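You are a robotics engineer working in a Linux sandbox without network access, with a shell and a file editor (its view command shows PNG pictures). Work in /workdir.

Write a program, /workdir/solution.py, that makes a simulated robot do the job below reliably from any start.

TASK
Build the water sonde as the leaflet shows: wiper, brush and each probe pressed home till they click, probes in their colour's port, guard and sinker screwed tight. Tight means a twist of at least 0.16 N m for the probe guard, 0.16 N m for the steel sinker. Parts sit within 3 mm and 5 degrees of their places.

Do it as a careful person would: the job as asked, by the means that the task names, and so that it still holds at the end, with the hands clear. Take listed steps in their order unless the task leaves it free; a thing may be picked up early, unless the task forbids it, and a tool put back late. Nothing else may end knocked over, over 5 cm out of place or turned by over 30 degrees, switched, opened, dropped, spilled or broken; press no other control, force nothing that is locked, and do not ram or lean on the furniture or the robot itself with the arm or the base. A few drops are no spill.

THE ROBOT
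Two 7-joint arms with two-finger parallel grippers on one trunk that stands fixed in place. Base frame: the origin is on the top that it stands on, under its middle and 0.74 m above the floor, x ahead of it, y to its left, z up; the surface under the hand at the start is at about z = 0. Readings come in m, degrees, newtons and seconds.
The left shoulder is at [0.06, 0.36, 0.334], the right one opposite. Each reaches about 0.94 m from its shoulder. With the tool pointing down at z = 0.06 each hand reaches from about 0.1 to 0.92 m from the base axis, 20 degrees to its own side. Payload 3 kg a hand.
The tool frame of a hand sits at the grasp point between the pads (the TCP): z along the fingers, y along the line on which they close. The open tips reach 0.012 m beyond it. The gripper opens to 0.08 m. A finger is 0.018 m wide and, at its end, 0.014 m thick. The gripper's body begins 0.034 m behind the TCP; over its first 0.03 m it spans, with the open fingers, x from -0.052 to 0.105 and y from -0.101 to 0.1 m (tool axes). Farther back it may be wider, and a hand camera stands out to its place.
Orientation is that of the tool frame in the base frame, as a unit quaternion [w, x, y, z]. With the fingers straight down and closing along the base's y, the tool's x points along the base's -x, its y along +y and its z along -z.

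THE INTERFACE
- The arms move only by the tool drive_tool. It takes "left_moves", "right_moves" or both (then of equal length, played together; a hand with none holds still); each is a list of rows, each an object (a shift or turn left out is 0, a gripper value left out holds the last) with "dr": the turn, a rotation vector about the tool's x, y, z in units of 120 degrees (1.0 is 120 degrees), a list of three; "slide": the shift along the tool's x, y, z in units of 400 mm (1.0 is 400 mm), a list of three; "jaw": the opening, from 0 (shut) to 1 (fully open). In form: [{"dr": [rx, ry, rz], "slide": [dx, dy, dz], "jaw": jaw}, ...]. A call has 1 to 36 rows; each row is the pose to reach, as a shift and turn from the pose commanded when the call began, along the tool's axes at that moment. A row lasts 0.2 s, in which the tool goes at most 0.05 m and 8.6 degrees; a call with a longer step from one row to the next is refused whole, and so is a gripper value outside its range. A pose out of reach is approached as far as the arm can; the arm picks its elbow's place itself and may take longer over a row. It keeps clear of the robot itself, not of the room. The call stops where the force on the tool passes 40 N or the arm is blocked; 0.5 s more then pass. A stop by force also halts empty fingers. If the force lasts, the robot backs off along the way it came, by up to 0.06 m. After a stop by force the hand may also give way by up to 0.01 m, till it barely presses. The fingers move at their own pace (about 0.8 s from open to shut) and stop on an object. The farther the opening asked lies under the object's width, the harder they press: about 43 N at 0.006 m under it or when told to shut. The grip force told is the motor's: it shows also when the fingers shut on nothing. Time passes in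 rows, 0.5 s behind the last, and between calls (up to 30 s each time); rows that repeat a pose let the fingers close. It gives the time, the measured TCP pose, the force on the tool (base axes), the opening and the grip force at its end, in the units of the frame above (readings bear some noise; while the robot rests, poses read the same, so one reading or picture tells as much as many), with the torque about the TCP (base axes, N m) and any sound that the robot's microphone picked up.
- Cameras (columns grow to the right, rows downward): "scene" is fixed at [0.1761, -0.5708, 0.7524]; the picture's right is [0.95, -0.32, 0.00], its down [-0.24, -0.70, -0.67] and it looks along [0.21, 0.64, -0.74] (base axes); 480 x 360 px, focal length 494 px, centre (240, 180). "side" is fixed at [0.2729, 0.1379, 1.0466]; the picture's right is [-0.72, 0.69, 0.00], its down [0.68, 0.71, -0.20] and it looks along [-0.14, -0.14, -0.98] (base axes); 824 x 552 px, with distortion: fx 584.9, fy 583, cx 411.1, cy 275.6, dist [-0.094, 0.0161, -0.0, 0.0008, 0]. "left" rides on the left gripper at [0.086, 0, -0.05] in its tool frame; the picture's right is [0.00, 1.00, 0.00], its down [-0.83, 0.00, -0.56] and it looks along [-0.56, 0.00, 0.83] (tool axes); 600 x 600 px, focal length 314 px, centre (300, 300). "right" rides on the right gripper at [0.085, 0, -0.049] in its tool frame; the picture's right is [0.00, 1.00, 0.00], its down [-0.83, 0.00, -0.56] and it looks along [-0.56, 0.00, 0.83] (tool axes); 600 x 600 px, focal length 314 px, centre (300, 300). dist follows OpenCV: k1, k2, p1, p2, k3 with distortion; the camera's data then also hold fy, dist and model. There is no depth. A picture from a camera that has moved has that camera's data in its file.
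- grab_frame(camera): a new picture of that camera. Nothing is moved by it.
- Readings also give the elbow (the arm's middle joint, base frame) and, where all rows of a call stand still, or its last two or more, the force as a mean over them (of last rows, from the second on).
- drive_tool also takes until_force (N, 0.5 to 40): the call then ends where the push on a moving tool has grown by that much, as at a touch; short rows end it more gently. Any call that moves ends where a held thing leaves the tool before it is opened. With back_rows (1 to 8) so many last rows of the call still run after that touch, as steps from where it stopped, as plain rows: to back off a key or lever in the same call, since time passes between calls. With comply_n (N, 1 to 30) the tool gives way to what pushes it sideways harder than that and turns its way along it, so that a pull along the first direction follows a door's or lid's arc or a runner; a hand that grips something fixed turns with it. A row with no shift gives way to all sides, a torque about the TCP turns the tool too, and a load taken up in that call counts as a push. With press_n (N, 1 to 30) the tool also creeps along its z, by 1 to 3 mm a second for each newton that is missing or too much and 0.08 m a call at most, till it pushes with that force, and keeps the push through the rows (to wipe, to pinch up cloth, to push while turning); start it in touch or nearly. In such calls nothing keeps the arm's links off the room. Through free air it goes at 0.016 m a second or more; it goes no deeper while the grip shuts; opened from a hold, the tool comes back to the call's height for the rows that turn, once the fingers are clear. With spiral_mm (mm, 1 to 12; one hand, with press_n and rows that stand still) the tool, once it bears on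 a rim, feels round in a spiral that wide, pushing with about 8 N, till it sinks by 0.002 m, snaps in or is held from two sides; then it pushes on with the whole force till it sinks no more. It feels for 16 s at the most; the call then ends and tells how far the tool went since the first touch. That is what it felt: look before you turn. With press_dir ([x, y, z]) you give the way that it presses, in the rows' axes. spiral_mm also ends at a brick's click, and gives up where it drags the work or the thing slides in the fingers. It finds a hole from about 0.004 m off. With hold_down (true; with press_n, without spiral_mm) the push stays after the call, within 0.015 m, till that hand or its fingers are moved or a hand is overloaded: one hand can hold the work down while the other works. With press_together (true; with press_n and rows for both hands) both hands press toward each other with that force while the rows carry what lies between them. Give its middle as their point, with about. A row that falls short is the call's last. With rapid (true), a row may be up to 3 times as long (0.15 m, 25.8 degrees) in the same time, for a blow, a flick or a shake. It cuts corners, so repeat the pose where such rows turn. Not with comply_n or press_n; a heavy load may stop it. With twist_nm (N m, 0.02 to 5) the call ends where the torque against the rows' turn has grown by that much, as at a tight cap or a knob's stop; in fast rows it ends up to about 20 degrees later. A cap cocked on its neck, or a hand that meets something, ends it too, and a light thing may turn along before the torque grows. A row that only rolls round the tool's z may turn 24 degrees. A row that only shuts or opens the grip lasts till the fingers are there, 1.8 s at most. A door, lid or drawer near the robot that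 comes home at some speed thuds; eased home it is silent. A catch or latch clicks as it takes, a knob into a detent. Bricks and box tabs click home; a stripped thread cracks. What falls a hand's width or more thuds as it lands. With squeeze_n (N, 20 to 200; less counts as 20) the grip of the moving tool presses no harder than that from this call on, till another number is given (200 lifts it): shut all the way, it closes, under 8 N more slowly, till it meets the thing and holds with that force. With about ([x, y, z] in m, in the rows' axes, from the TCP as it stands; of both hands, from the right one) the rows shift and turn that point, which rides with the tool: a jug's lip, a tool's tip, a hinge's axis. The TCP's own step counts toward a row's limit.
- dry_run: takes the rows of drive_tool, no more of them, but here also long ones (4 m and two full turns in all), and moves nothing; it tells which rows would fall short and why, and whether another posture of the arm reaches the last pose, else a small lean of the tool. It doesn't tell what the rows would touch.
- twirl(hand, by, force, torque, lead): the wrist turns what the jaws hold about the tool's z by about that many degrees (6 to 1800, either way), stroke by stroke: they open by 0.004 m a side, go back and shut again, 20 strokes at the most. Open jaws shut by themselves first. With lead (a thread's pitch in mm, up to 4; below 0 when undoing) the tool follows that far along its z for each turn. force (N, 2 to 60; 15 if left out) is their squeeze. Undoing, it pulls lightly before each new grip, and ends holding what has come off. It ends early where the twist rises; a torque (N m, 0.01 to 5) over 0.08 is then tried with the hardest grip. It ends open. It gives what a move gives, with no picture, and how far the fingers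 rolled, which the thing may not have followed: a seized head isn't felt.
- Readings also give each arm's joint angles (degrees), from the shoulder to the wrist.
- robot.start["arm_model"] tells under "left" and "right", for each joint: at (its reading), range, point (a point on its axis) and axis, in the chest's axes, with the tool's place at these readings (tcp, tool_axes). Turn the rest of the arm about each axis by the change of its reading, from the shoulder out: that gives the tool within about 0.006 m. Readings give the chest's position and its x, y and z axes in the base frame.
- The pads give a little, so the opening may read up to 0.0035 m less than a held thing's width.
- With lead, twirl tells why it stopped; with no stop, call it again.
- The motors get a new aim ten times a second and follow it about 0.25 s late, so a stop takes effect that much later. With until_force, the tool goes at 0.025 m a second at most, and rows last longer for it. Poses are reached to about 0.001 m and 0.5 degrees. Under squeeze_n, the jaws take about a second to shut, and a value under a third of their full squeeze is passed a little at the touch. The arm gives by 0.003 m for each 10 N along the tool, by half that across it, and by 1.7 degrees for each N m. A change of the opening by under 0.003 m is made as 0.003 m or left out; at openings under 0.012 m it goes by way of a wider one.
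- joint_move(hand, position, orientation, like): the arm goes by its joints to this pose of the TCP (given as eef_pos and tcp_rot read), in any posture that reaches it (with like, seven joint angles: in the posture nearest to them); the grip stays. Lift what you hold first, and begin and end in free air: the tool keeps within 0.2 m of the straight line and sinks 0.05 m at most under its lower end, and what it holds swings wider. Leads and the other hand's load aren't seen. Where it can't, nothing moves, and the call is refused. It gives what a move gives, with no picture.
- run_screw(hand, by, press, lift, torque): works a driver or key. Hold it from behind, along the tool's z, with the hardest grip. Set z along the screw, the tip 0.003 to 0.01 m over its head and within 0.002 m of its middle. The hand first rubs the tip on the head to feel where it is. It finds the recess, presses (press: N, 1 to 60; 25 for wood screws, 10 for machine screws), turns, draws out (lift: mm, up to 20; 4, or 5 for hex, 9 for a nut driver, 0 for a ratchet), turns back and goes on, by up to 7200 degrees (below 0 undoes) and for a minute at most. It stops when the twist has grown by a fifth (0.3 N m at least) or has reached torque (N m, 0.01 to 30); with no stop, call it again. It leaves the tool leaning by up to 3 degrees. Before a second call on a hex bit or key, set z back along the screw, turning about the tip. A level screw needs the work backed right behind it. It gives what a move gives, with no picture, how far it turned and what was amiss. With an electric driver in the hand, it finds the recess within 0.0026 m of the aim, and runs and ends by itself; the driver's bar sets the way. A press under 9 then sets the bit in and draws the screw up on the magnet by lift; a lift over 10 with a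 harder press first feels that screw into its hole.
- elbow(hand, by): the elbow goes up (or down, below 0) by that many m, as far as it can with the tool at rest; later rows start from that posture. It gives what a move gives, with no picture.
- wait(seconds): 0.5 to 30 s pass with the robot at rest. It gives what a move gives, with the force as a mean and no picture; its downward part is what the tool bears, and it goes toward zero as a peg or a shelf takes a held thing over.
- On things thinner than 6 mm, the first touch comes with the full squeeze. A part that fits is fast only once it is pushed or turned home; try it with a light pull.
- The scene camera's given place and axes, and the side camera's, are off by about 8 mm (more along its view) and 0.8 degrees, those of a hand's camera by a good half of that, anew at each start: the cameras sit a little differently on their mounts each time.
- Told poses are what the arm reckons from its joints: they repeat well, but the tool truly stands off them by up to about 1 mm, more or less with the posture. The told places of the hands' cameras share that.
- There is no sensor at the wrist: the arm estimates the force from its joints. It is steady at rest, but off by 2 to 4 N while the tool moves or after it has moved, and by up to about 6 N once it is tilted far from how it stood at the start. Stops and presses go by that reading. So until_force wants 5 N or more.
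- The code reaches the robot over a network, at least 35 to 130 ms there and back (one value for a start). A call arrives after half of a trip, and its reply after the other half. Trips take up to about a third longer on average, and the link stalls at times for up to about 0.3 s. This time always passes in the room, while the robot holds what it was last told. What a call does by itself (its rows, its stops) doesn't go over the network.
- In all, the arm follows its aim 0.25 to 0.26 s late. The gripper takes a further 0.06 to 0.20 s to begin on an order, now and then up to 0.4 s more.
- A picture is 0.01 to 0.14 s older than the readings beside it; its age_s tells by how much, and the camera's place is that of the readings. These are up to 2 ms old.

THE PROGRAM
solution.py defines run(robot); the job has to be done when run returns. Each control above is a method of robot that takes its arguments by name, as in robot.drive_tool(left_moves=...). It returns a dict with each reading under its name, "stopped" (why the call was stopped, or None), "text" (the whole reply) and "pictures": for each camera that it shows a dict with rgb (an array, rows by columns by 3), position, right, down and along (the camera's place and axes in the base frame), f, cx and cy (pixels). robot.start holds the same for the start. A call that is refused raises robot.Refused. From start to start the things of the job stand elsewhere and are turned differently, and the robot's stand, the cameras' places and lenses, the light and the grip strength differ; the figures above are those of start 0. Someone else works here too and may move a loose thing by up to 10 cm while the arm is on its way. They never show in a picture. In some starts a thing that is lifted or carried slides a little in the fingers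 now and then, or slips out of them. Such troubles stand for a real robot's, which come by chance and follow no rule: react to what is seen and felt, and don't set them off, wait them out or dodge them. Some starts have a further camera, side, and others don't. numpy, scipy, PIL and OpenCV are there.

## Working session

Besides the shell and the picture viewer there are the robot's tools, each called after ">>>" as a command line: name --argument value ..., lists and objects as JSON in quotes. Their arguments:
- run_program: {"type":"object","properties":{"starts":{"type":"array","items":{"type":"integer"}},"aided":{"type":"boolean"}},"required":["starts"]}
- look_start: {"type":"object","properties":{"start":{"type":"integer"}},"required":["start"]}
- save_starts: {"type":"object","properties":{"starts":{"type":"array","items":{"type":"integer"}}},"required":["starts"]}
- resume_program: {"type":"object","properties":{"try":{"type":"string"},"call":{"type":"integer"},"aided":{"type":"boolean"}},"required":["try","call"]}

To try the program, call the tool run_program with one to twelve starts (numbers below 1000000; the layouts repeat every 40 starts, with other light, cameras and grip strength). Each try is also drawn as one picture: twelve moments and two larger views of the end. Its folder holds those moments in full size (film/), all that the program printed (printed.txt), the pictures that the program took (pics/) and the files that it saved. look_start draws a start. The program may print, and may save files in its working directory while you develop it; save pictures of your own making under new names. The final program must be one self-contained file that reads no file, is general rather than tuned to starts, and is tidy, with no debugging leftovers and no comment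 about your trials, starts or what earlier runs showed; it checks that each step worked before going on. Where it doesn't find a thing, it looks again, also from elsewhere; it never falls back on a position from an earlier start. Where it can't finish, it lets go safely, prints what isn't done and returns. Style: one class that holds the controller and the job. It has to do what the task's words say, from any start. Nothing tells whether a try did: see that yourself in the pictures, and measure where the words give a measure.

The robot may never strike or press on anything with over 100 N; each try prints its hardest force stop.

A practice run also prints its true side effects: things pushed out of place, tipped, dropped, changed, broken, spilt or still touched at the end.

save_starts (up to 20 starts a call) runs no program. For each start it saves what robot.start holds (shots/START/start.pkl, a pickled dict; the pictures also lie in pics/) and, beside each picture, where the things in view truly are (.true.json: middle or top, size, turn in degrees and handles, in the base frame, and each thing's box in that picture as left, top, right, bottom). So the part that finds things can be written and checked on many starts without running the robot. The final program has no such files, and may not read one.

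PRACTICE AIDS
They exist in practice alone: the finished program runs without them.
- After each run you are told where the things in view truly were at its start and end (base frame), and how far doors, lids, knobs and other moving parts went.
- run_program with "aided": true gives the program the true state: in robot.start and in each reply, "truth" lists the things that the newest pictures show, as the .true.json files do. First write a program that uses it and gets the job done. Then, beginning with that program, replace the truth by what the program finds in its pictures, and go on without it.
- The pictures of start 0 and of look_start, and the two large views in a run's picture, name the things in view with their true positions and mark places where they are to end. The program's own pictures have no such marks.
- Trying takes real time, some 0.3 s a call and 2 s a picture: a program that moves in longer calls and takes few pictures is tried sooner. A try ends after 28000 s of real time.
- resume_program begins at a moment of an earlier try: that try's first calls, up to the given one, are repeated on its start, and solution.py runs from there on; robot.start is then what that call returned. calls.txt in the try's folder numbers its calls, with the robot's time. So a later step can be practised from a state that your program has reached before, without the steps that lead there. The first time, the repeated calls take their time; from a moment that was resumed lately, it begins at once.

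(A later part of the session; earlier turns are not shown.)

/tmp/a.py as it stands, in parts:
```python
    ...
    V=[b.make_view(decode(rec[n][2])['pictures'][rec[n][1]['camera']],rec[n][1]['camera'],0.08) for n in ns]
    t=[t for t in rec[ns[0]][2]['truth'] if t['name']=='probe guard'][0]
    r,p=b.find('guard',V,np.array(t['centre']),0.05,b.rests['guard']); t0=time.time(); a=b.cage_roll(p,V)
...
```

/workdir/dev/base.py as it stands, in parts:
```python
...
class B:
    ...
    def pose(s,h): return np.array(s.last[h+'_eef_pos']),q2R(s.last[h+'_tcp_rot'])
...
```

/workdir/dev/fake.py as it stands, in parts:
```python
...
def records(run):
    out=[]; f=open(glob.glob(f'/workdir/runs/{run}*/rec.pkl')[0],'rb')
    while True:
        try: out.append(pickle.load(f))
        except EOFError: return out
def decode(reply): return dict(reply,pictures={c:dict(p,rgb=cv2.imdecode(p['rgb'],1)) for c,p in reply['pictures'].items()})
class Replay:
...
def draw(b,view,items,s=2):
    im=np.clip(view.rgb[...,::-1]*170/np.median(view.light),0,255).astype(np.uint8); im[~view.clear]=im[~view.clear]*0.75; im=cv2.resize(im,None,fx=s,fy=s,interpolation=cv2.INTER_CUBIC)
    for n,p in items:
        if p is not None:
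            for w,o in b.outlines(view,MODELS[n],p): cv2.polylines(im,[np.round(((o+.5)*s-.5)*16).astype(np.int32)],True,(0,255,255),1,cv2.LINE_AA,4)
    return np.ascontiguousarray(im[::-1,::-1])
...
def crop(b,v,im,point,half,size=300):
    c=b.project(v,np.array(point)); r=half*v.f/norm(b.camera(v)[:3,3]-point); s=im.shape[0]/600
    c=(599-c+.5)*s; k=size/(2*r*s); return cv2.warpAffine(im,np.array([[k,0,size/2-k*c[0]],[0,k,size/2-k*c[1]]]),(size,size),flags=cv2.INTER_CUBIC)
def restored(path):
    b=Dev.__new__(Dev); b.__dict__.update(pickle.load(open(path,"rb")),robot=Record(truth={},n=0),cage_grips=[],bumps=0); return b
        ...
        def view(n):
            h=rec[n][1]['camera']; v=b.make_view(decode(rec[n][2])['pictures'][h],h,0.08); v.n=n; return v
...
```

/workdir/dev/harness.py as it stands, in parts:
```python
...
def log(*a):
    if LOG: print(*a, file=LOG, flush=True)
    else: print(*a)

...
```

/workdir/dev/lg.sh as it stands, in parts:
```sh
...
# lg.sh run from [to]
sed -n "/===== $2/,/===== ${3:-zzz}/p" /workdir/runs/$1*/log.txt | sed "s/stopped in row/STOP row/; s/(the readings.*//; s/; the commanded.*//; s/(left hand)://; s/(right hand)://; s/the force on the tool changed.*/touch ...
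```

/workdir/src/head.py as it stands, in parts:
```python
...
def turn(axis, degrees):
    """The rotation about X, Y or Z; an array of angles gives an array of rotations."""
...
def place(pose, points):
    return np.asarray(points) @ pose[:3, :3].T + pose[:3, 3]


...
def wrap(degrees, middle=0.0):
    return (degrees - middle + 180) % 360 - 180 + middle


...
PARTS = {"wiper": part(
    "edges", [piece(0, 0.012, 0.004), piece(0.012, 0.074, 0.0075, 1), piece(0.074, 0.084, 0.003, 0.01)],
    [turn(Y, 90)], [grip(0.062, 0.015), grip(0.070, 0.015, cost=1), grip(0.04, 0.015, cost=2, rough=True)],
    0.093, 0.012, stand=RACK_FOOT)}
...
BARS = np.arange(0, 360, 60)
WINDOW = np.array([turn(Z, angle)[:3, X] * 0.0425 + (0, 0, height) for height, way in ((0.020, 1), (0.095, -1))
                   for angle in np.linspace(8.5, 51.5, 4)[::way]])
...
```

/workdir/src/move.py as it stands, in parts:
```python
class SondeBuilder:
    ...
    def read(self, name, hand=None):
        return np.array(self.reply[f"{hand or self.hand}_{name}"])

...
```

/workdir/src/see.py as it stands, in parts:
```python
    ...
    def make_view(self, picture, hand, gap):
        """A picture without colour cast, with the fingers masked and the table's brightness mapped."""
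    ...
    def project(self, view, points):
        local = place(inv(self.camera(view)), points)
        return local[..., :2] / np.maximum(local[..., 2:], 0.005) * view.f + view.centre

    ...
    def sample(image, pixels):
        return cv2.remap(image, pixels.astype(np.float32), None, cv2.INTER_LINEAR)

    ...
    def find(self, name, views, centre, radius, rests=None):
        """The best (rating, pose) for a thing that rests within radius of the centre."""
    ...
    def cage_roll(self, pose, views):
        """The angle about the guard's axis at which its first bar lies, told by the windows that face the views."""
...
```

```bash
cd /workdir && sed -n 1,290p src/job.py
```

```text
    # ---------------------------------------------------------------- finding the things

    def look_from(self, tool):
        self.travel(tool, FULL_OPENING)
        return self.look()

    def look_over(self, point, aside, height=0.33):
        """A picture of a place from a little to its side, with a calibrated hand that gets there easily."""
        span = {hand: norm(point[:2] - SHOULDERS[hand][:2]) for hand in self.seats}
        self.use(min(span, key=lambda hand: abs(span[hand] - 0.4) - 0.25 * (hand == self.hand)))
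        way = point[:2] - SHOULDERS[self.hand][:2]
        yaw = bearing(way)
        spot = place(shift(*SHOULDERS[self.hand][:2]) @ turn(Z, yaw), (np.clip(norm(way), 0.33, 0.62), aside, height))
        spot[X] = max(spot[X], 0.22)
        ahead = (point - spot)[:2] @ way / norm(way)
        return self.look_from(pointing(spot, yaw, np.clip(bearing((height, ahead)), -20, 20) - 10))

    def look_closely(self, name, point):
        """Pictures of a place from up to three sides, from near by and where little is in the way."""
        options, views, size = [], [], MODELS[name].pieces[-1].top
        for hand, yaw, distance in itertools.product(self.seats, range(0, 360, 20), np.array([0.12, 0.19, 0.26]) + size):
            tool = pointing(point, yaw) @ shift(*-place(self.mounts[hand], (0, 0, distance)))
            blocked = self.distance(np.linspace(point, place(tool, self.mounts[hand][:3, 3]), 20)[1:], (name,)) < 0.005
            cost = self.effort(hand, tool, FULL_OPENING, None) + 15 * distance + 4 * blocked.any()
            options.append(Record(cost=cost, hand=hand, yaw=yaw, tool=tool))
        while len(views) < 3 and options:
            best = min(options, key=lambda option: option.cost + 2 * (option.hand != self.hand))
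            if best.cost > WORST:
                break
            options = [option for option in options if abs(wrap(option.yaw - best.yaw)) > 70]
            with suppress(RuntimeError):
                self.use(best.hand)
                views.append(self.look_from(best.tool))
        return views

    def find_rings(self, views):
        """The five port rings by colour, from the view that shows them best; None if none shows them."""
        step, best = 0.0015, (0.3, None, None)
        radii = step * np.hypot(*np.mgrid[-22:23, -22:23])
        circle = np.uint8(np.abs(radii - PORT_CIRCLE) < 0.003)
        zones = [(radii > inner) & (radii < outer) for inner, outer in ((0.005, 0.008), (-1, 0.003), (0.01, 0.013))]
        ring = sum(weight * zone / zone.sum() for weight, zone in zip((0.5, -0.2, -0.3), zones))
        for view in views:
            points = self.grid(view.tool[:3, 3], 0.34, step, HEAD)
            pixels = self.project(view, points)
            layers = [cv2.filter2D(self.sample(self.cue(view, colour), pixels), -1, ring) for colour in COLOURS]
            evidence = np.min([cv2.dilate(layer, circle) for layer in layers], axis=0)
            if evidence.max() > best[0]:
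                best = evidence.max(), view, points[evidence > 0.9 * evidence.max()][0]
        _, view, centre = best
        found = {colour: self.find(f"{colour} ring", [view], centre, 0.045) for colour in COLOURS} if view else {}
        if found and all(rating > 0.15 for rating, _ in found.values()):
            return {colour: pose[:3, 3] for colour, (_, pose) in found.items()}
        return None

    def calibrate(self, rings):
        """Looks at the rings from all round, then solves for the camera's mount and the sonde's pose."""
        hand, centre = self.hand, np.mean(list(rings.values()), axis=0)
        angles = {colour: bearing(centre - ring) for colour, ring in rings.items()}
        yaw = np.degrees(np.angle(np.exp(5j * np.radians(list(angles.values()))).sum())) / 5
        ports = {colour: turn(Z, 72 * round((angle - yaw) / 72)) @ shift(-PORT_CIRCLE)
                 for colour, angle in angles.items()}
        values, sightings = np.r_[np.zeros(6), centre[:2], np.radians(yaw)], []

        def adopt(values):
            self.corrections[hand] = motion(values[:6])
            self.things["sonde"] = motion([*values[6:8], 0, 0, 0, values[8]])
            return {colour: place(self.things["sonde"] @ port, (0, 0, HEAD)) for colour, port in ports.items()}

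        def errors(values):
            rings = adopt(values)
            misses = [self.project(view, rings[colour]) - pixel for view, colour, pixel in sightings]
            return np.r_[np.ravel(misses), values[:3] / 0.012, values[3:6] / 0.025]

        for count, (roll, height, aside) in enumerate(2 * CALIBRATION, 1):
            rings, heading = adopt(values), bearing(centre - SHOULDERS[hand]) - roll * MIRROR[hand][6]
            view = self.look_from(pointing((*values[6:8], height), heading) @ shift(aside, aside))
            for colour, ring in rings.items():
                rating, pose = self.find(f"{colour} ring", [view], ring, 0.05)
                if rating > 0.5:
                    sightings.append((view, colour, self.project(view, pose[:3, 3])))
            values = least_squares(errors, values, x_scale=0.001, loss="soft_l1").x
            if count >= len(CALIBRATION) and len(sightings) >= 20 and np.median(np.abs(errors(values))) < 1.5:
                self.seats[hand], self.ports = self.things["sonde"], ports
                return

    def find_leaflet(self, views):
        """Notes the leaflet's easel, which the arms must keep away from."""
        poses = [shift(x, y) @ self.things["sonde"] @ MODELS["leaflet"].rests[0]
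                 for x in np.arange(0.08, 0.3, 0.04) for y in np.arange(-0.25, 0.26, 0.05)]
        pose = max(poses, key=lambda pose: self.rate("leaflet", pose, views))
        for _ in range(2):
            rating, pose = self.fit("leaflet", pose, views, 0.03)
        if rating > 0.2:
            self.things["leaflet"] = pose
            self.things["easel"] = pose @ inv(MODELS["leaflet"].rests[0]) @ shift(0.195)

    def find_rack(self, views, centre, radius):
        """Finds the probes that stand in the rack by their colours, and the wiper in the remaining cell."""
        names = [name for name in PARTS if name.endswith("probe") and name not in self.built]
        rating, anchor = self.find(names[-1], views, centre, radius, PARTS[names[-1]].rests[:1])
        if rating < SEEN:
            return
        racks = [shift(*anchor[:2, 3]) @ turn(Z, yaw) @ shift(*-cell[:2])
                 for cell in RACK_CELLS[:3] for yaw in range(0, 360, 3)]
        sleeves = np.array([place(rack, RACK_CELLS) for rack in racks]).reshape(-1, 1, 3)
        sleeves = sleeves + np.linspace((0, 0, 0.03), (0, 0, 0.06), 5)
        evidence = np.stack([sum(self.sample(self.cue(view, PARTS[name].cue), self.project(view, sleeves)).sum(axis=1)
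                                 for view in views).reshape(len(racks), -1) for name in names], axis=1)
        best = np.argmax([table[linear_sum_assignment(-table)].sum() for table in evidence])
        rack, cells = racks[best], list(linear_sum_assignment(-evidence[best])[1])
        found = {}
        for name, cell in zip(names, cells):
            rating, pose = self.fit(name, shift(*place(rack, RACK_CELLS[cell])), views, 0.004)
            if rating > 2 * SEEN:
                self.note(name, pose)
                found[cell] = complex(*pose[:2, 3])
        if len(found) > 2:
            seen, ideal = np.array(list(found.values())), RACK_CELLS[list(found)] @ (1, 1j, 0)
            yaw = np.angle(np.vdot(ideal - ideal.mean(), seen - seen.mean()))
            middle = np.mean(seen - ideal * np.exp(1j * yaw))
            self.things["rack"] = motion([middle.real, middle.imag, 0, 0, 0, yaw])
        if len(found) == len(COLOURS) and "wiper" not in self.built:
            pose = shift(*place(self.things["rack"], np.delete(RACK_CELLS, cells, axis=0)[0]))
            if self.rate("wiper", pose, views) > SEEN:
                self.note("wiper", pose)

    def note(self, name, pose):
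        self.things[name] = pose
        self.lost.discard(name)

    def recognise(self, name, views, centre, radius, least=SEEN):
        """Notes a part if the views show it within radius of the centre, lying in a way that is expected."""
        if name in RACKED:
            self.find_rack(views, centre, radius + 0.1)
            if name not in self.lost:
                least = self.rate(name, self.things[name], views) + 0.05
        rests = PARTS[name].rests[1:] if name in RACKED else self.rests[name]
        rating, pose = self.find(name, views, centre, radius, rests)
        if rating > least:
            self.note(name, pose)

    def survey(self):
        """Finds the sonde, calibrates each hand that reaches it, and finds everything round it."""
        views = []
        for hand, ahead in itertools.product(SHOULDERS, (0.27, 0.36)):
            if hand not in self.seats and (ahead == 0.27 or not self.seats and hand == "right"):
                self.use(hand)
                own = [self.look_from(pointing((ahead, y, 0.43), 0, -10)) for y in SURVEY[hand]]
                rings = self.find_rings(own)
                if rings and max(norm(ring - SHOULDERS[hand]) for ring in rings.values()) < 0.75:
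                    self.calibrate(rings)
                    views += own if hand in self.seats else []
        if not self.seats:
            raise RuntimeError("the sonde is not found")
        self.things["sonde"] = np.array([*self.seats.values()][-1])
        centre = self.things["sonde"][:3, 3]
        self.lost = set(PARTS)
        self.find_leaflet(views)
        self.find_rack(views, centre, WORKSPACE)
        for name in DELIVERED:
            self.recognise(name, views, centre, WORKSPACE)

    def examine(self, name):
        """Looks from near by at a part that may have fallen, and takes it as lost if that does not bear it out."""
        views = self.look_closely(name, self.middle(name))
        rating, pose = self.find_fallen(name, views, self.things[name]) if views else (0, None)
        self.lost.add(name)
        if rating > (2.5 if PARTS[name].cue in HUES else 1.5) * SEEN:
            self.note(name, pose)

    def locate(self, name):
        """Looks for a part where it was last, then in ever wider circles."""
        self.lost.add(name)
        sonde = self.things["sonde"][:3, 3]
        last = self.middle(name) if name in self.things else sonde
        places = [last, last] + [sonde + (x, y, 0) for x, y in ((0, -0.2), (0, 0.2), (-0.12, 0), (0.12, -0.3))]
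        for count, point in enumerate(places):
            views = [self.look_over(point, aside, 0.43 if count else 0.33) for aside in (-0.09, 0.09)]
            fallen = len(self.rests[name]) > 1
            self.recognise(name, views, point, 0.3 if count else 0.13, SEEN if fallen else 2 * SEEN)
            if name not in self.lost and fallen:
                self.examine(name)
            if name not in self.lost:
                self.cage_grips = self.grips_on_cage(views) if name == "guard" else []
                for other in set(self.things) & set(PARTS) - {name, *self.built, *RACKED}:
                    if norm(self.middle(other) - self.middle(name)) < 0.25:
                        self.recognise(other, views, self.middle(other), 0.12, 2 * SEEN)
                return
            self.rests[name] = PARTS[name].rests
        raise RuntimeError("it is not found")

    # ---------------------------------------------------------------- planning

    def home(self, name, hand):
        """The pose of a part once it is built in, as this hand reckons it."""
        port = self.ports.get(PARTS[name].cue, turn(Z, 90))
        return self.seats[hand] @ port @ shift(z=PARTS[name].home)

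    def effort(self, hand, tool, gap, name):
        """The cost of having the hand at this pose: its strain, its nearness to other things, and failures there."""
        points = place(tool, np.vstack([PALM] + self.fingers(gap)))
        room = self.distance(points, (name,), KEEP_OUT[hand]).min() if points[:, Z].min() > SKIM / 2 else 0
        if room < 0.001:
            return np.inf
        failures = sum(who == hand and max(np.divide(apart(tool, pose), (0.03, 40))) < 1 for who, pose in self.failures)
        return self.posture(hand, tool)[0] + 0.012 / room + 3 * failures

    def grips_on_cage(self, views):
        """Rough grips on the guard as it lies: on its bars, and on its rim if that faces up."""
        pose = self.things["guard"]
        if pose[Z, Z] > 0.9:
            return []
        return [grip(height, 0.0125, (angle, angle + 180), 3, 0.038 * turn(Z, angle)[:2, X], rough=True)
                for angle in self.cage_roll(pose, views) + BARS
                for height in (0.04, 0.072)] + RIM_GRIPS * int(pose[Z, Z] < -0.5)

    def grasps(self, name, pose, goal):
        """Ways to take a part from above and turn it to the goal's attitude, cheapest first,
        each with the tool's pose in the part's frame."""
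        model, found = PARTS[name], []
        for hold, tilt in itertools.product(model.grips + self.cage_grips * (name == "guard"), TILTS):
            fingers, in_cage = np.vstack(self.fingers(hold.opening)), name == "guard" and hold.rough
            outside = PALM if in_cage else np.vstack([PALM, fingers])
            for spin in set(np.mod(hold.spins, 360)):
                tool = pose @ shift(*hold.point) @ turn(Z, spin) @ turn(Y, 180 - tilt)
                askew = abs(tool[Z, Y])
                if slant(tool) < 57 and askew < 0.6:
                    lift = np.clip(SKIM - place(tool, fingers)[:, Z].min(), 0, 0.009)
                    local = inv(pose) @ shift(z=lift) @ tool
                    final = slant(self.rolled(name, goal, local) @ local)
                    if final < 100 and self.distance_to([(UPRIGHT, model.pieces)], place(local, outside)).min() > 0.001:
                        found.append(Record(pose=local, tilt=tilt, grip=hold, cost=hold.cost + final / 12 + 5 * askew))
        return sorted(found, key=lambda grasp: grasp.cost)

    @staticmethod
    def rolled(name, pose, grasp):
        """A part's pose rolled about its axis, as its symmetry allows, so that the tool points down the most."""
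        poses = pose @ turn(Z, np.arange(0, 360, PARTS[name].symmetry or 5))
        return poses[(poses @ grasp)[:, Z, Z].argmin()]

    def best_goal(self, name, hand, grasp, goals):
        """The easiest of some (cost, pose) goals for this grasp, turned as the part's symmetry allows. Where the hand
        would be too low, a part that is only set down may be let go a little early."""
        model, options, fingers = PARTS[name], [], np.vstack(self.fingers(grasp.grip.width + 0.008))
        for cost, goal in goals:
            spins = range(0, 360, 30 if len(goals) > 1 else model.symmetry or 9)
            poses = goal @ turn(Z, np.array(spins)) if goal[Z, Z] > 0.9 else [self.rolled(name, goal, grasp.pose)]
            for tool in np.array(poses) @ grasp.pose:
                if place(tool, np.vstack([PALM, fingers]))[:, Z].min() < SKIM:
                    tool = min(tool @ turn(Y, 12), tool @ turn(Y, -12), key=slant)
                    tool = shift(z=np.clip(SKIM - place(tool, np.vstack([PALM, fingers]))[:, Z].min(), 0, 0.01)) @ tool
                effort = self.effort(hand, tool, grasp.grip.width + 0.006, name)
                options.append((cost + effort, tool @ inv(grasp.pose)))
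        return min(options, key=first)

    def plan(self, name, goals=None):
        """The easiest hand and grasp to take a part to one of the goals, or else home; None if all are bad."""
        pose, best, goal_costs = self.things[name], Record(cost=WORST + len(self.failures), grasp=None), {}
        if not goals and pose[Z, Z] < 0.9 and name not in RACKED:
            return None
        for grasp, hand in itertools.product(self.grasps(name, pose, goals[0][1] if goals else UPRIGHT), self.seats):
            if not goals and (grasp.grip.rough or name == "guard" and grasp.tilt):
                continue
            cost, kind = grasp.cost + 0.7 * (hand != self.hand), (hand, id(grasp.grip), grasp.tilt)
            if cost + goal_costs.get(kind, 0) < best.cost:
                cost += self.effort(hand, pose @ grasp.pose, grasp.grip.opening, name)
                if cost < best.cost and kind not in goal_costs:
                    goal_costs[kind] = self.best_goal(name, hand, grasp, goals or [(0, self.home(name, hand))])[0]
                if cost + goal_costs.get(kind, 0) < best.cost:
                    best = Record(cost=cost + goal_costs[kind], hand=hand, grasp=grasp, goals=goals)
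        return best if best.grasp else None

    def free_spots(self, name):
        """Bare places on the top near the sonde, on the side away from the rack, that a hand reaches well."""
        sonde = self.things["sonde"][:3, 3]
        points = self.grid(sonde, 0.26, 0.02, 0.02)
        room = self.distance(points.reshape(-1, 3), (name,)).reshape(points.shape[:2])
        span = np.min([np.abs(norm(points[..., :2] - SHOULDERS[hand][:2], axis=2) - 0.44)
                       for hand in self.seats], axis=0)
        rack = self.things.get("rack", shift(y=1))[:3, 3] - sonde
        usable = (room > 0.065) & ((points - sonde) @ rack < 0.5 * rack @ rack)
        merit = np.float32(usable * (1 + np.minimum(room, 0.15) - np.maximum(span, 0.1) - span / 10))
        return [shift(*spot[:2]) for spot in self.peaks(merit, points, 1, 4)]

    def plan_aside(self, name):
        """A plan to stand a part on a free spot or, failing that, to lay it where it is then easy to take."""
        spots, (upright, side, *_) = self.free_spots(name), PARTS[name].rests
        plan = spots and name not in RACKED and self.plan(name, [(0, spot @ upright) for spot in spots])
```

```bash
cd /workdir && sed -n 290,560p src/job.py; cat dev/harness.py dev/fake.py
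```

```text
        plan = spots and name not in RACKED and self.plan(name, [(0, spot @ upright) for spot in spots])
        if plan and plan.cost < EASY + 3:
            return plan
        grasps = [grasp for grasp in self.grasps(name, side, upright) if name == "brush" or not grasp.grip.rough][:16]
        goals = [(min(grasp.cost + self.effort(hand, pose @ grasp.pose, grasp.grip.opening, name)
                      for grasp in grasps for hand in self.seats), pose)
                 for pose in (spot @ turn(Z, yaw) @ side for spot in spots for yaw in range(0, 360, 45))]
        goals = [(cost - min(map(first, goals)), pose) for cost, pose in goals if cost < WORST]
        laid = goals and self.plan(name, goals)
        return laid if laid and not (plan and plan.cost < laid.cost + 4) else plan

    # ---------------------------------------------------------------- handling the parts

    def pick(self, name, plan):
        """Looks at the part from above, takes it and lifts it. Until that has worked, the grasp counts as failed."""
        grasp, pose, hover = plan.grasp, self.things[name], HOVER * (3 if name == "guard" else 1)
        self.use(plan.hand)
        self.failures.append((self.hand, pose @ grasp.pose))
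        self.lost.add(name)
        for _ in range(3):
            self.travel(shift(z=hover) @ pose @ grasp.pose, grasp.grip.opening, hover)
            rating, seen = self.fit(name, pose, [self.look()], 0.005)
            error, pose = apart(pose @ grasp.pose, seen @ grasp.pose)[0], seen
            if rating < SEEN or error > 0.015:
                raise RuntimeError("it is not where it was")
            if error < 0.003:
                break
        self.things[name] = pose
        if hover > HOVER:
            self.follow([shift(z=HOVER) @ pose @ grasp.pose])
        if any(self.reach(shift(z=height) @ pose @ grasp.pose, 8) for height in (0.03, 0)):
            raise RuntimeError("the hand met something on its way down")
        self.set_jaws(0)
        if not self.holds(grasp.grip):
            raise RuntimeError("the fingers missed it")
        self.failures.pop()
        offset = inv(self.tool()) @ self.things.pop(name)
        offset = shift(y=-place(offset, grasp.grip.point)[Y]) @ offset
        self.held = Record(name=name, pose=inv(offset), grip=grasp.grip, origin=pose, goals=plan.goals)
        self.follow([shift(z=0.02) @ self.tool()], [shift(z=HOVER) @ self.tool()])

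    def load(self):
        """The pose of the held part."""
        return self.tool() @ inv(self.held.pose)

    def let_go(self):
        """Opens the fingers a little round the held part and notes where it is."""
        self.note(self.held.name, self.load())
        width, self.held = self.held.grip.width, None
        self.set_jaws(width + 0.008)

    def check_hold(self):
        """Looks at the held part, and takes note if it has clearly slid in the fingers."""
        name, tool, views = self.held.name, self.tool(), [self.look()]
        rating, pose = self.fit(name, self.load(), views, 0.003, tool,
                                [1, 2, 5] if PARTS[name].symmetry else [1, 2], 1000)
        if rating > max(SEEN, self.rate(name, self.load(), views) + 0.05):
            self.held.pose = inv(pose) @ tool

    def put_down(self, goals=None):
        """Sets the held part down at one of the goals, or else where it was taken, and draws the hand off it."""
        name = self.held.name
        cost, goal = self.best_goal(name, self.hand, self.held, [*(goals or ()), (WORST, self.held.origin)])
        if not np.isfinite(cost):
            raise RuntimeError("there is no place to put it down")
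        self.travel(shift(z=HOVER) @ goal @ self.held.pose, depth=HOVER)
        for _ in range(3):
            if self.load()[Z, 3] > goal[Z, 3] + 0.006:
                self.lower(self.tool()[Z, 3], 6)
        self.press(2, 3)
        self.let_go()
        self.lost.add(name)
        self.rests[name] = [min(PARTS[name].rests, key=lambda rest: abs(rest[Z, Z] - goal[Z, Z]))]
        back = self.tool() @ shift(z=-0.045)
        self.follow([back], [shift(z=HOVER) @ back])

    def fetch(self, name):
        """Takes a part so that it can be built in, first standing it up or moving it to a better place."""
        for moves in range(5):
            if name in self.lost or name not in RACKED:
                self.locate(name)
            plan = self.plan(name)
            in_rack = name in RACKED and self.things[name][Z, Z] > 0.9
            aside = None if plan and (in_rack or plan.cost < EASY + 4 * moves) else self.plan_aside(name)
            if plan and not (aside and aside.cost + 3 < plan.cost):
                return self.pick(name, plan)
            if not aside:
                break
            self.pick(name, aside)
            self.put_down(aside.goals)
        raise RuntimeError("there is no way to take it")

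    def height_over_home(self):
        return self.load()[Z, 3] - PARTS[self.held.name].home

    def offer(self):
        """Carries the held part over its seat and lowers it until it touches."""
        name = self.held.name
        cost, goal = self.best_goal(name, self.hand, self.held, [(0, self.home(name, self.hand))])
        if cost > WORST + len(self.failures):
            raise RuntimeError("its seat cannot be reached with this grasp")
        top = max([HEAD] + [PARTS[other].home + PARTS[other].pieces[-1].top for other in self.built]) - goal[Z, 3]
        self.travel(shift(z=top + 0.025) @ goal @ self.held.pose, depth=top + 0.025)
        self.check_hold()
        self.clicked = False
        if self.held.origin[Z, Z] < 0.9:
            self.refused.append(self.held.origin[:3, Z])
        for height in sorted({top + 0.008, PARTS[name].entry + 0.008, -0.004}, reverse=True):
            if self.height_over_home() > height + 0.004 and self.reach(shift(z=height) @ goal @ self.held.pose):
                return

    def push_harder(self):
        """Takes the sideways load off a part that is pressed in its seat, and pushes on in small steps."""
        for _ in range(6):
            force = self.read("force")
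            if self.clicked or self.drive([self.change_to(shift(*0.00015 * force[:2], -0.001) @ self.tool())]):
                return

    def feel_for_seat(self):
        """Taps round the spot where the offered part stands on a rim, until it sinks in."""
        entry, start = PARTS[self.held.name].entry, self.tool()
        for step in TAPS:
            if self.height_over_home() > entry - 0.003:
                self.press(12, 4)
            if self.height_over_home() < entry - 0.003 or self.clicked:
                return
            self.follow([shift(z=0.005) @ self.tool()], [shift(step.real, step.imag, 0.005) @ start])
            self.lower(entry + 0.008)
        raise RuntimeError("it did not find its seat")

    def click_home(self):
        """Presses the offered part into its seat until it clicks."""
        self.feel_for_seat()
        self.press(30, 8)
        self.push_harder()
        self.press(2, 6)
        if not self.clicked or self.height_over_home() > 0.005:
            raise RuntimeError("it did not click home")

    def straighten(self, name, grasp):
        """Takes up the play of the wiper's shaft, so that the brush sits square over the sonde's middle."""
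        for _ in range(4):
            rating, seen = self.fit(name, self.things[name], [self.look()], 0.004)
            goal = self.home(name, self.hand)
            goal = min(goal, goal @ turn(Z, 180), key=lambda pose: apart(pose, seen)[1])
            self.things[name] = seen
            if rating < SEEN or max(np.divide(apart(seen, goal), (0.0013, 2))) < 1:
                return
            self.set_jaws(grasp.grip.opening)
            if not any(self.reach(shift(z=height) @ seen @ grasp.pose) for height in (0.02, 0.001)):
                self.set_jaws(0)
                self.reach(shift(z=0.001) @ goal @ grasp.pose)
                self.set_jaws(grasp.grip.opening)
            self.rise(self.tool()[Z, 3] + HOVER)

    def start_thread(self):
        """Feels for the thread until the offered part holds on to it under a light pull."""
        for attempt in range(4):
            if attempt:
                self.lower(self.height_over_home() + 0.002)
                self.press(10, 4, spiral_mm=4)
            self.press(2, 3)
            if self.lower(-0.006, 8):
                return self.press(2, 4)
        raise RuntimeError("it did not find its thread")

    def take_for_stroke(self, name, turned):
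        """Winds the open hand back and grips the part on its thread. Returns the roll that is left."""
        model, hold, (begin, end) = PARTS[name], PARTS[name].grips[0], STROKE[self.hand]
        self.set_jaws(hold.opening)
        self.roll((begin - self.read("joint angles")[6]) * MIRROR[self.hand][6])
        point = place(self.home(name, self.hand), hold.point + (0, 0, model.lead * max(THREAD_TURNS - turned / 360, 0)))
        self.follow([pointing(point, bearing(self.tool()[:2, Y]) - 90)])
        self.set_jaws(0)
        if not self.holds(hold):
            self.lost.add(name)
            raise RuntimeError("it is not on its thread")
        return abs(end - self.read("joint angles")[6])

    def screw_tight(self, name):
        """Turns the part down its thread until it twice resists a twist well above the one asked for."""
        model, hold = PARTS[name], PARTS[name].grips[0]
        point = place(self.home(name, self.hand), hold.point + (0, 0, THREAD_TURNS * model.lead))
        if self.tool()[Z, Z] > -0.999 or norm(self.tool()[:3, 3] - point) > 0.01:
            self.rise(self.tool()[Z, 3] + HOVER)
            self.travel(pointing(point + (0, 0, HOVER), bearing(point - SHOULDERS[self.hand])), FULL_OPENING, HOVER)
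            self.lower(HOVER, 8)
        turned, left, resisted = 0.0, 0.0, False
        while turned < 360 * (THREAD_TURNS + 2):
            if left < 15 or resisted:
                left = self.take_for_stroke(name, turned)
            free = 360 * THREAD_TURNS - 70 - turned
            fast = free > 15 and not resisted
            went, stopped = self.roll(min(left, free) if fast else left, 23 if fast else 4, model.lead, twist_nm=TWIST)
            if stopped and resisted and went < 20:
                return self.set_jaws(hold.opening)
            turned, left, resisted = turned + went, left - went, bool(stopped)
        raise RuntimeError("it does not get tight")

    def recover(self, name):
        """Frees the hand after a trouble and lifts it clear. The part may then lie in any way."""
        if self.held and not self.holds(self.held.grip):
            self.let_go()
            self.lost.add(name)
        elif not self.held and self.read("grasp_force") > 5:
            self.set_jaws(self.read("finger_gap") + 0.012)
        self.rise(min(self.tool()[Z, 3] + 0.1, HIGH))
        if self.held:
            self.put_down(self.held.goals)
        self.rests[name] = PARTS[name].rests

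    def build_in(self, name):
        """One step of the leaflet, begun again from where things are if something goes wrong."""
        seated, trouble, self.failures, self.refused = False, None, [], []
        for _ in range(ATTEMPTS):
            if self.bumps > 2:
                break
            try:
                if trouble:
                    self.recover(name)
                if not seated or name in self.lost:
                    self.fetch(name)
                    self.offer()
                    self.start_thread() if PARTS[name].lead else self.click_home()
                    seated = self.held
                    self.let_go()
                if PARTS[name].lead:
                    self.screw_tight(name)
                self.things[name] = shift(z=PARTS[name].home - self.things[name][Z, 3]) @ self.things[name]
                self.rise(self.tool()[Z, 3] + HOVER)
                if PARTS[name].symmetry:
                    self.straighten(name, seated)
                return self.built.append(name)
            except self.troubles as error:
                trouble = f"{name}: {error}"
                print("Trouble with the", trouble)
        raise RuntimeError(trouble)

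    def withdraw(self):
        """Sets down what is still held and takes the hand away."""
        try:
            if self.held and self.holds(self.held.grip):
                self.rise(self.tool()[Z, 3] + HOVER)
                self.put_down(self.held.goals)
            self.rise(HIGH)
        except self.troubles as error:
            print("Trouble in withdrawing:", error)

    def work(self):
        try:
            self.survey()
            for name in PARTS:
                self.build_in(name)
            print("The sonde is built.")
        except self.troubles as error:
            print(f"Stopped ({error}). Not built in:", ", ".join(name for name in PARTS if name not in self.built))
        self.withdraw()


def run(robot):
    SondeBuilder(robot).work()


# ======================================================================= development harness
import pickle, time, traceback
np.set_printoptions(precision=4, suppress=True, linewidth=220)
TRUE = {"wiper": "wiper motor", "red probe": "conductivity probe", "yellow probe": "oxygen probe", "green probe": "turbidity probe",
        "blue probe": "acidity probe", "purple probe": "nitrate probe", "brush": "wiper brush", "guard": "probe guard", "sinker": "steel sinker"}
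LOG = None
def log(*a):
    if LOG: print(*a, file=LOG, flush=True)
    else: print(*a)

class Recorder:
    def __init__(s, robot):
        s.r, s.start, s.Refused, s.n, s.truth = robot, robot.start, robot.Refused, 0, {}
        s.f = open("rec.pkl", "wb"); s.save("start", {}, robot.start)
    def save(s, name, kw, reply):
        reply = dict(reply)
        for t in reply.get("truth") or []: s.truth[t["name"]] = t
        reply["pictures"] = {c: dict(p, rgb=cv2.imencode(".png", p["rgb"])[1]) for c, p in (reply.get("pictures") or {}).items() if c in SHOULDERS}
        pickle.dump((name, kw, reply), s.f); s.f.flush()
    def __getattr__(s, name):
        def call(**kw):
            s.n += 1
            try: l = getattr(s.r, name)(**kw)
            except s.Refused as e:
                log(f"  #{s.n} {name} REFUSED {e}"); pickle.dump((name, kw, str(e)), s.f); raise
            s.save(name, kw, l)
            h = kw.get("hand") or ("left" if "left_moves" in kw else "right")
            if name in ("drive_tool", "joint_move", "elbow"):
                known = ("time", "left_", "right_", "chest", "left j", "right j", "stops so", "truth", "head pan")
                extra = [x[:200] for x in l["text"].split("\n") if not x.startswith(known)]
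                opt = {k: v for k, v in kw.items() if not k.endswith("moves") and k not in ("press_dir", "hand", "position", "orientation", "like")}
                f = lambda k, d: " ".join(f"{v:.{d}f}" for v in l[h + k])
                log(f"  #{s.n} t{l['time']} {h[0]} {len(kw.get(h + '_moves', ''))or 'JM'} {opt or ''} p[{f('_eef_pos', 4)}] F[{f('_force', 0)}] Tz{l[h + '_wrist_torque'][2]:.2f} g{l[h + '_finger_gap']} q[{f('_joint angles', 0)}]", *extra)
            elif name == "dry_run" and "short" in l["text"]: log(f"  #{s.n} dry", l["text"][:300])
            return l
        return call

class Dev(SondeBuilder):
    def err(s, name, pose):
        t = s.robot.truth.get(TRUE.get(name))
        if not t or pose is None: return ""
        e = (place(pose, (0, 0, PARTS[name].pieces[-1].top / 2)) - t["centre"]) * 1e3
        return f"err[{e[0]:.1f} {e[1]:.1f} {e[2]:.1f}] yaw {bearing(pose[:2, X] if pose[Z, Z] > .9 else pose[:2, Z]):.1f} true {t['yaw']} tilt {t['tilt']}"
    def look(s):
        v = super().look(); v.n = s.robot.n; return v
    def note(s, name, pose):
        super().note(name, pose); log("note", name, pose[:3, 3], s.err(name, pose))
    def fit(s, name, pose, views, reach, *a):
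        r, p = super().fit(name, pose, views, reach, *a)
        if a or reach == 0.005 or reach == 0.004 and len(views) == 1 and name == 'brush': log("held" if a else "hover", name, f"#{views[0].n} r{r:.2f} d", (p - pose)[:3, 3].round(4) * 1e3, s.err(name, p))
        return r, p
    def find(s, name, views, *a):
        r, p = super().find(name, views, *a)
        if "ring" not in name: log("find", name, [v.n for v in views], f"r{r:.2f}", s.err(name, p))
        return r, p
    def calibrate(s, rings):
        super().calibrate(rings); c = s.corrections[s.hand]; p = s.things["sonde"]
        log("calib", s.hand, c[:3, 3].round(4) * 1e3, spin_of(c).round(2), "sonde", p[:2, 3], round(bearing(p[:2, X]), 2), {k: round(bearing(v[:2, 3])) for k, v in s.ports.items()})
    def plan(s, name, goals=None):
        t = time.time(); p = super().plan(name, goals)
        log("plan", name, len(goals or ""), p and f"{p.hand} tilt {p.grasp.tilt} w {p.grasp.grip.width} cost {p.cost:.1f}", f"{time.time() - t:.1f}s"); return p
    def recover(s, name):
        log("RECOVER", name); super().recover(name)
    def build_in(s, name):
        if name in s.built: return
        log("=====", name, "after call", s.robot.n); pickle.dump(s.state(), open(f"state_{s.robot.n}.pkl", "wb")); super().build_in(name)
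    def state(s):
        return {k: v for k, v in s.__dict__.items() if k not in ("robot", "reply", "troubles")}
    def survey(s):
        if STATE: return
        super().survey()
        if ONLY_SURVEY: print("lost", s.lost); raise RuntimeError("survey only")

ONLY_SURVEY, STATE, SCRIPT, DEBUG = False, None, None, False
def run(robot):
    global LOG
    LOG = open("log.txt", "w")
    if STATE:
        import base64
        q = np.r_[robot.start["left_joint angles"], robot.start["right_joint angles"]]; state = min(STATE, key=lambda s: norm(q - s[0]))[1]
        b = Dev.__new__(Dev); b.__dict__.update(pickle.loads(base64.b64decode(state)), robot=Recorder(robot), reply=robot.start, troubles=(RuntimeError, robot.Refused))
        b.__dict__.setdefault("failures", []); b.bumps = 0; b.cage_grips = []; b.refused = []; b.__dict__.setdefault("rests", {n: [m.rests[DELIVERED.get(n, 0)]] for n, m in PARTS.items()})
    else: b = Dev(Recorder(robot))
    try: SCRIPT(b) if SCRIPT else b.work()
    except Exception: print(traceback.format_exc()[-900:])
    print("time", b.reply["time"])
import sys,pickle,glob,time,json
src=''.join(open(f'/workdir/{f}.py').read() for f in('src/head','src/move','src/see','src/job','dev/harness'))
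open('/tmp/all.py','w').write(src); exec(compile(src,'/tmp/all.py','exec'))
class Refused(Exception): pass
def records(run):
    out=[]; f=open(glob.glob(f'/workdir/runs/{run}*/rec.pkl')[0],'rb')
    while True:
        try: out.append(pickle.load(f))
        except EOFError: return out
def decode(reply): return dict(reply,pictures={c:dict(p,rgb=cv2.imdecode(p['rgb'],1)) for c,p in reply['pictures'].items()})
class Replay:
    """Plays back a recorded try; stops where the program leaves the record."""
    def __init__(s,run,upto=10**9):
        s.rec=records(run); s.start=decode(s.rec[0][2]); s.Refused=Refused; s.n=0; s.truth={}; s.upto=upto
    def __getattr__(s,name):
        def call(**kw):
            s.n+=1
            if s.n>=len(s.rec) or s.n>s.upto or s.rec[s.n][0]!=name: raise EOFError(s.n)
            r=s.rec[s.n][2]
            if isinstance(r,str): raise Refused(r)
            for t in r.get('truth') or []: s.truth[t['name']]=t
            return decode(r)
        return call
def draw(b,view,items,s=2):
    im=np.clip(view.rgb[...,::-1]*170/np.median(view.light),0,255).astype(np.uint8); im[~view.clear]=im[~view.clear]*0.75; im=cv2.resize(im,None,fx=s,fy=s,interpolation=cv2.INTER_CUBIC)
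    for n,p in items:
        if p is not None:
            for w,o in b.outlines(view,MODELS[n],p): cv2.polylines(im,[np.round(((o+.5)*s-.5)*16).astype(np.int32)],True,(0,255,255),1,cv2.LINE_AA,4)
    return np.ascontiguousarray(im[::-1,::-1])
def allviews(run,b=None):
    """Every picture of a try as a view, with the call number and the truth at that time."""
    rec=records(run); b=b or Dev(Record(start=decode(rec[0][2]),Refused=Refused,truth={},n=0)); last=rec[0][2]; V=[]
    for n,(name,kw,r) in enumerate(rec):
        if isinstance(r,str): continue
        if 'left_finger_gap' in r: last=r
        if name=='grab_frame':
            h=kw['camera']; v=b.make_view(decode(r)['pictures'][h],h,last[h+'_finger_gap']); v.n=n; v.truth={t['name']:t for t in r.get('truth') or []}; V.append(v)
    return b,V
def surveyed(run):
    """Replays the calibration of a try and returns the builder and all views."""
    class D(Dev):
        def find_leaflet(s,views): raise EOFError
    global LOG
    LOG=open('/dev/null','w'); b=D(Replay(run))
    try: b.survey()
    except EOFError: pass
    b.__class__=Dev; LOG=None
    return allviews(run,b)
def true_guard(t): return shift(*t['centre'][:2],0.0425)@turn(Z,t['yaw']-90)@turn(Y,90)@shift(z=-0.0655)
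def crop(b,v,im,point,half,size=300):
    c=b.project(v,np.array(point)); r=half*v.f/norm(b.camera(v)[:3,3]-point); s=im.shape[0]/600
    c=(599-c+.5)*s; k=size/(2*r*s); return cv2.warpAffine(im,np.array([[k,0,size/2-k*c[0]],[0,k,size/2-k*c[1]]]),(size,size),flags=cv2.INTER_CUBIC)
def restored(path):
    b=Dev.__new__(Dev); b.__dict__.update(pickle.load(open(path,"rb")),robot=Record(truth={},n=0),cage_grips=[],bumps=0); return b
def drops(run):
    """The practice drops of a try, each with its builder and views."""
    path=glob.glob(f'/workdir/runs/{run}*/drops.pkl')[0]; D=pickle.load(open(path,'rb')); rec=records(run); out=[]
    for d in D:
        b=Dev.__new__(Dev); b.__dict__.update(pickle.loads(d['state']),robot=Record(truth={TRUE[d['name']]:d['truth']},n=0),refused=[]); d=Record(**d); d.b=b; d.run=run
        def view(n):
            h=rec[n][1]['camera']; v=b.make_view(decode(rec[n][2])['pictures'][h],h,0.08); v.n=n; return v
        d.far=[view(n) for n in d.far]; d.near=[view(n) for n in d.near]; d.c=np.array(d.truth['centre'])
        if d.c[2]>0: out.append(d)
    return out
```

```bash
cd /workdir && sed -i "s|    t=\[t for t in rec\[ns\[0\]\]|    for v,n in zip(V,ns): v.n=n\n    t=[t for t in rec[ns[0]]|" /tmp/a.py && timeout 560 /tmp/py /tmp/a.py
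```

```text
032_start100 0.69 1 [59, 18] 0.1
032_start101 0.67 0 [0, 39] 0.1
032_start102 0.7 1 [39, 1] 0.1
032_start103 0.68 0 [59, 2] 0.1
032_start104 0.64 0 [0, 59] 0.1
032_start107 0.71 0 [59, 27] 0.1
032_start108 0.66 1 [2, 0] 0.1
032_start109 0.65 0 [1, 59] 0.1
032_start110 0.64 59 [20, 59] 0.1
032_start111 0.25 47 [25, 47] 0.1
033_start112 0.69 0 [0, 1] 0.1
033_start113 0.67 38 [41, 38] 0.1
033_start114 0.72 58 [27, 43] 0.1
033_start115 0.3 48 [38, 46] 0.1
033_start116 0.68 0 [59, 18] 0.1
033_start117 0.23 29 [30, 2] 0.1
033_start118 0.71 1 [18, 1] 0.1
033_start119 0.63 59 [59, 0] 0.1
033_start122 0.63 40 [40, 40] 0.1
033_start127 0.29 47 [47, 2] 0.1
033_start129 0.65 0 [0, 0] 0.1
033_start134 0.15 39 [56, 38] 0.1
```

View /tmp/a.png

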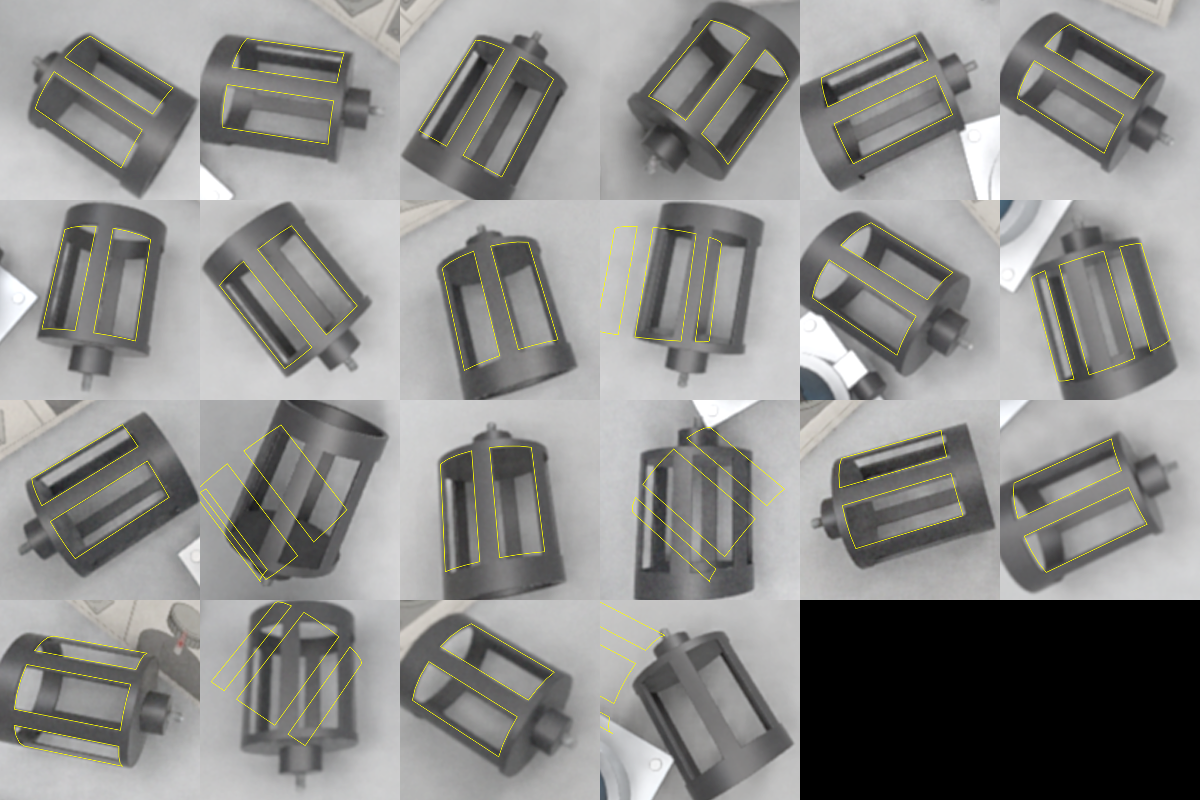

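```bash
cd /workdir && cat > /tmp/a.py <<'EOF'
from fake import *
import re,fake
fake.LOG=open('/dev/null','w'); ims=[]
BAR=np.array([(0.04,y,z) for y in (-0.005,0,0.005) for z in np.linspace(0.025,0.09,12)])
def roll2(self,pose,views):
    bars=np.array([place(pose@turn(Z,a),BAR) for a in range(360)])
    shade=sum(self.sample(view.grey/view.light,self.project(view,bars)).mean(axis=1) for view in views)
    s=shade.reshape(6,60).sum(axis=0)
    return int(s.argmin())
for d in sorted(glob.glob('/workdir/runs/03[0123]*')):
    run=d.split('/')[-1]; L=open(d+'/log.txt').read(); m=re.search(r'===== guard after call (\d+)',L)
    if not m: continue
    b=restored(f'{d}/state_{m[1]}.pkl'); rec=records(run)
    for mm in re.finditer(r'find guard (\[.*?\]) r(\S+)',L[m.end():]):
        if float(mm[2])>0.45: break
    ns=eval(mm[1])
    V=[b.make_view(decode(rec[n][2])['pictures'][rec[n][1]['camera']],rec[n][1]['camera'],0.08) for n in ns]
    for v,n in zip(V,ns): v.n=n
    try: t=[t for t in rec[ns[0]][2]['truth'] if t['name']=='probe guard'][0]
    except Exception: continue
    r,p=b.find('guard',V,np.array(t['centre']),0.05,[PARTS['guard'].rests[1]]); t0=time.time(); a=roll2(b,p,V)
    print(run,round(r,2),'edge',b.cage_roll(p,V),'dark',a,[roll2(b,p,[v]) for v in V],round(time.time()-t0,1))
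    if min(a,60-a)<3 and abs(wrap(6*(a-b.cage_roll(p,V))))<18: continue
    for v in V[:2]:
      im=draw(b,v,[],3); im=np.ascontiguousarray((255*(im/255)**0.6).astype(np.uint8)[::-1,::-1])
      for f in p@turn(Z,a+BARS):
        w=place(f,WINDOW)
        if w[:,2].mean()>0.05: cv2.polylines(im,[np.round((b.project(v,w)+.5)*3*16).astype(np.int32)],True,(0,255,255),1,cv2.LINE_AA,4)
      ims.append(crop(b,v,np.ascontiguousarray(im[::-1,::-1]),np.array(t['centre']),0.08,200))
ims+=[ims[0]*0]*(-len(ims)%6)
cv2.imwrite('/tmp/a.png',np.vstack([np.hstack(ims[i:i+6]) for i in range(0,len(ims),6)]))
EOF
timeout 560 /tmp/py /tmp/a.py
```

```text
Traceback (most recent call last):
  File "/tmp/a.py", line 13, in <module>
    b=restored(f'{d}/state_{m[1]}.pkl'); rec=records(run)
  File "/workdir/dev/fake.py", line 54, in restored
    b=Dev.__new__(Dev); b.__dict__.update(pickle.load(open(path,"rb")),robot=Record(truth={},n=0),cage_grips=[],bumps=0); return b
                                                      ~~~~^^^^^^^^^^^
FileNotFoundError: [Errno 2] No such file or directory: '/workdir/runs/031_start43/state_240.pkl'
```

```bash
cd /workdir && sed -i 's|03\[0123\]\*|03[23]*|' /tmp/a.py && timeout 560 /tmp/py /tmp/a.py; df -h /workdir | tail -1; du -sh runs
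```

```text
032_start100 0.69 edge 1 dark 0 [57, 0] 0.1
032_start101 0.67 edge 0 dark 0 [0, 59] 0.1
032_start102 0.7 edge 1 dark 0 [0, 59] 0.1
032_start103 0.68 edge 0 dark 2 [3, 1] 0.1
032_start104 0.64 edge 0 dark 0 [0, 0] 0.1
032_start107 0.71 edge 0 dark 0 [3, 59] 0.1
032_start108 0.66 edge 1 dark 0 [59, 2] 0.1
032_start109 0.65 edge 0 dark 1 [59, 2] 0.1
032_start110 0.64 edge 59 dark 0 [1, 0] 0.1
032_start111 0.25 edge 47 dark 7 [8, 3] 0.1
033_start112 0.69 edge 0 dark 0 [0, 0] 0.1
033_start113 0.67 edge 38 dark 0 [0, 0] 0.1
033_start114 0.72 edge 58 dark 0 [0, 0] 0.1
033_start115 0.3 edge 48 dark 38 [38, 38] 0.1
033_start116 0.68 edge 0 dark 0 [0, 0] 0.1
033_start117 0.23 edge 29 dark 58 [1, 54] 0.1
033_start118 0.71 edge 1 dark 0 [0, 57] 0.1
033_start119 0.63 edge 59 dark 0 [2, 58] 0.1
033_start122 0.63 edge 40 dark 41 [40, 42] 0.1
033_start127 0.29 edge 47 dark 21 [55, 19] 0.1
033_start129 0.65 edge 0 dark 1 [1, 1] 0.1
033_start134 0.15 edge 39 dark 7 [59, 6] 0.1
/dev/vda        252G  4.2G   77G   6% /
2.6G	runs
```

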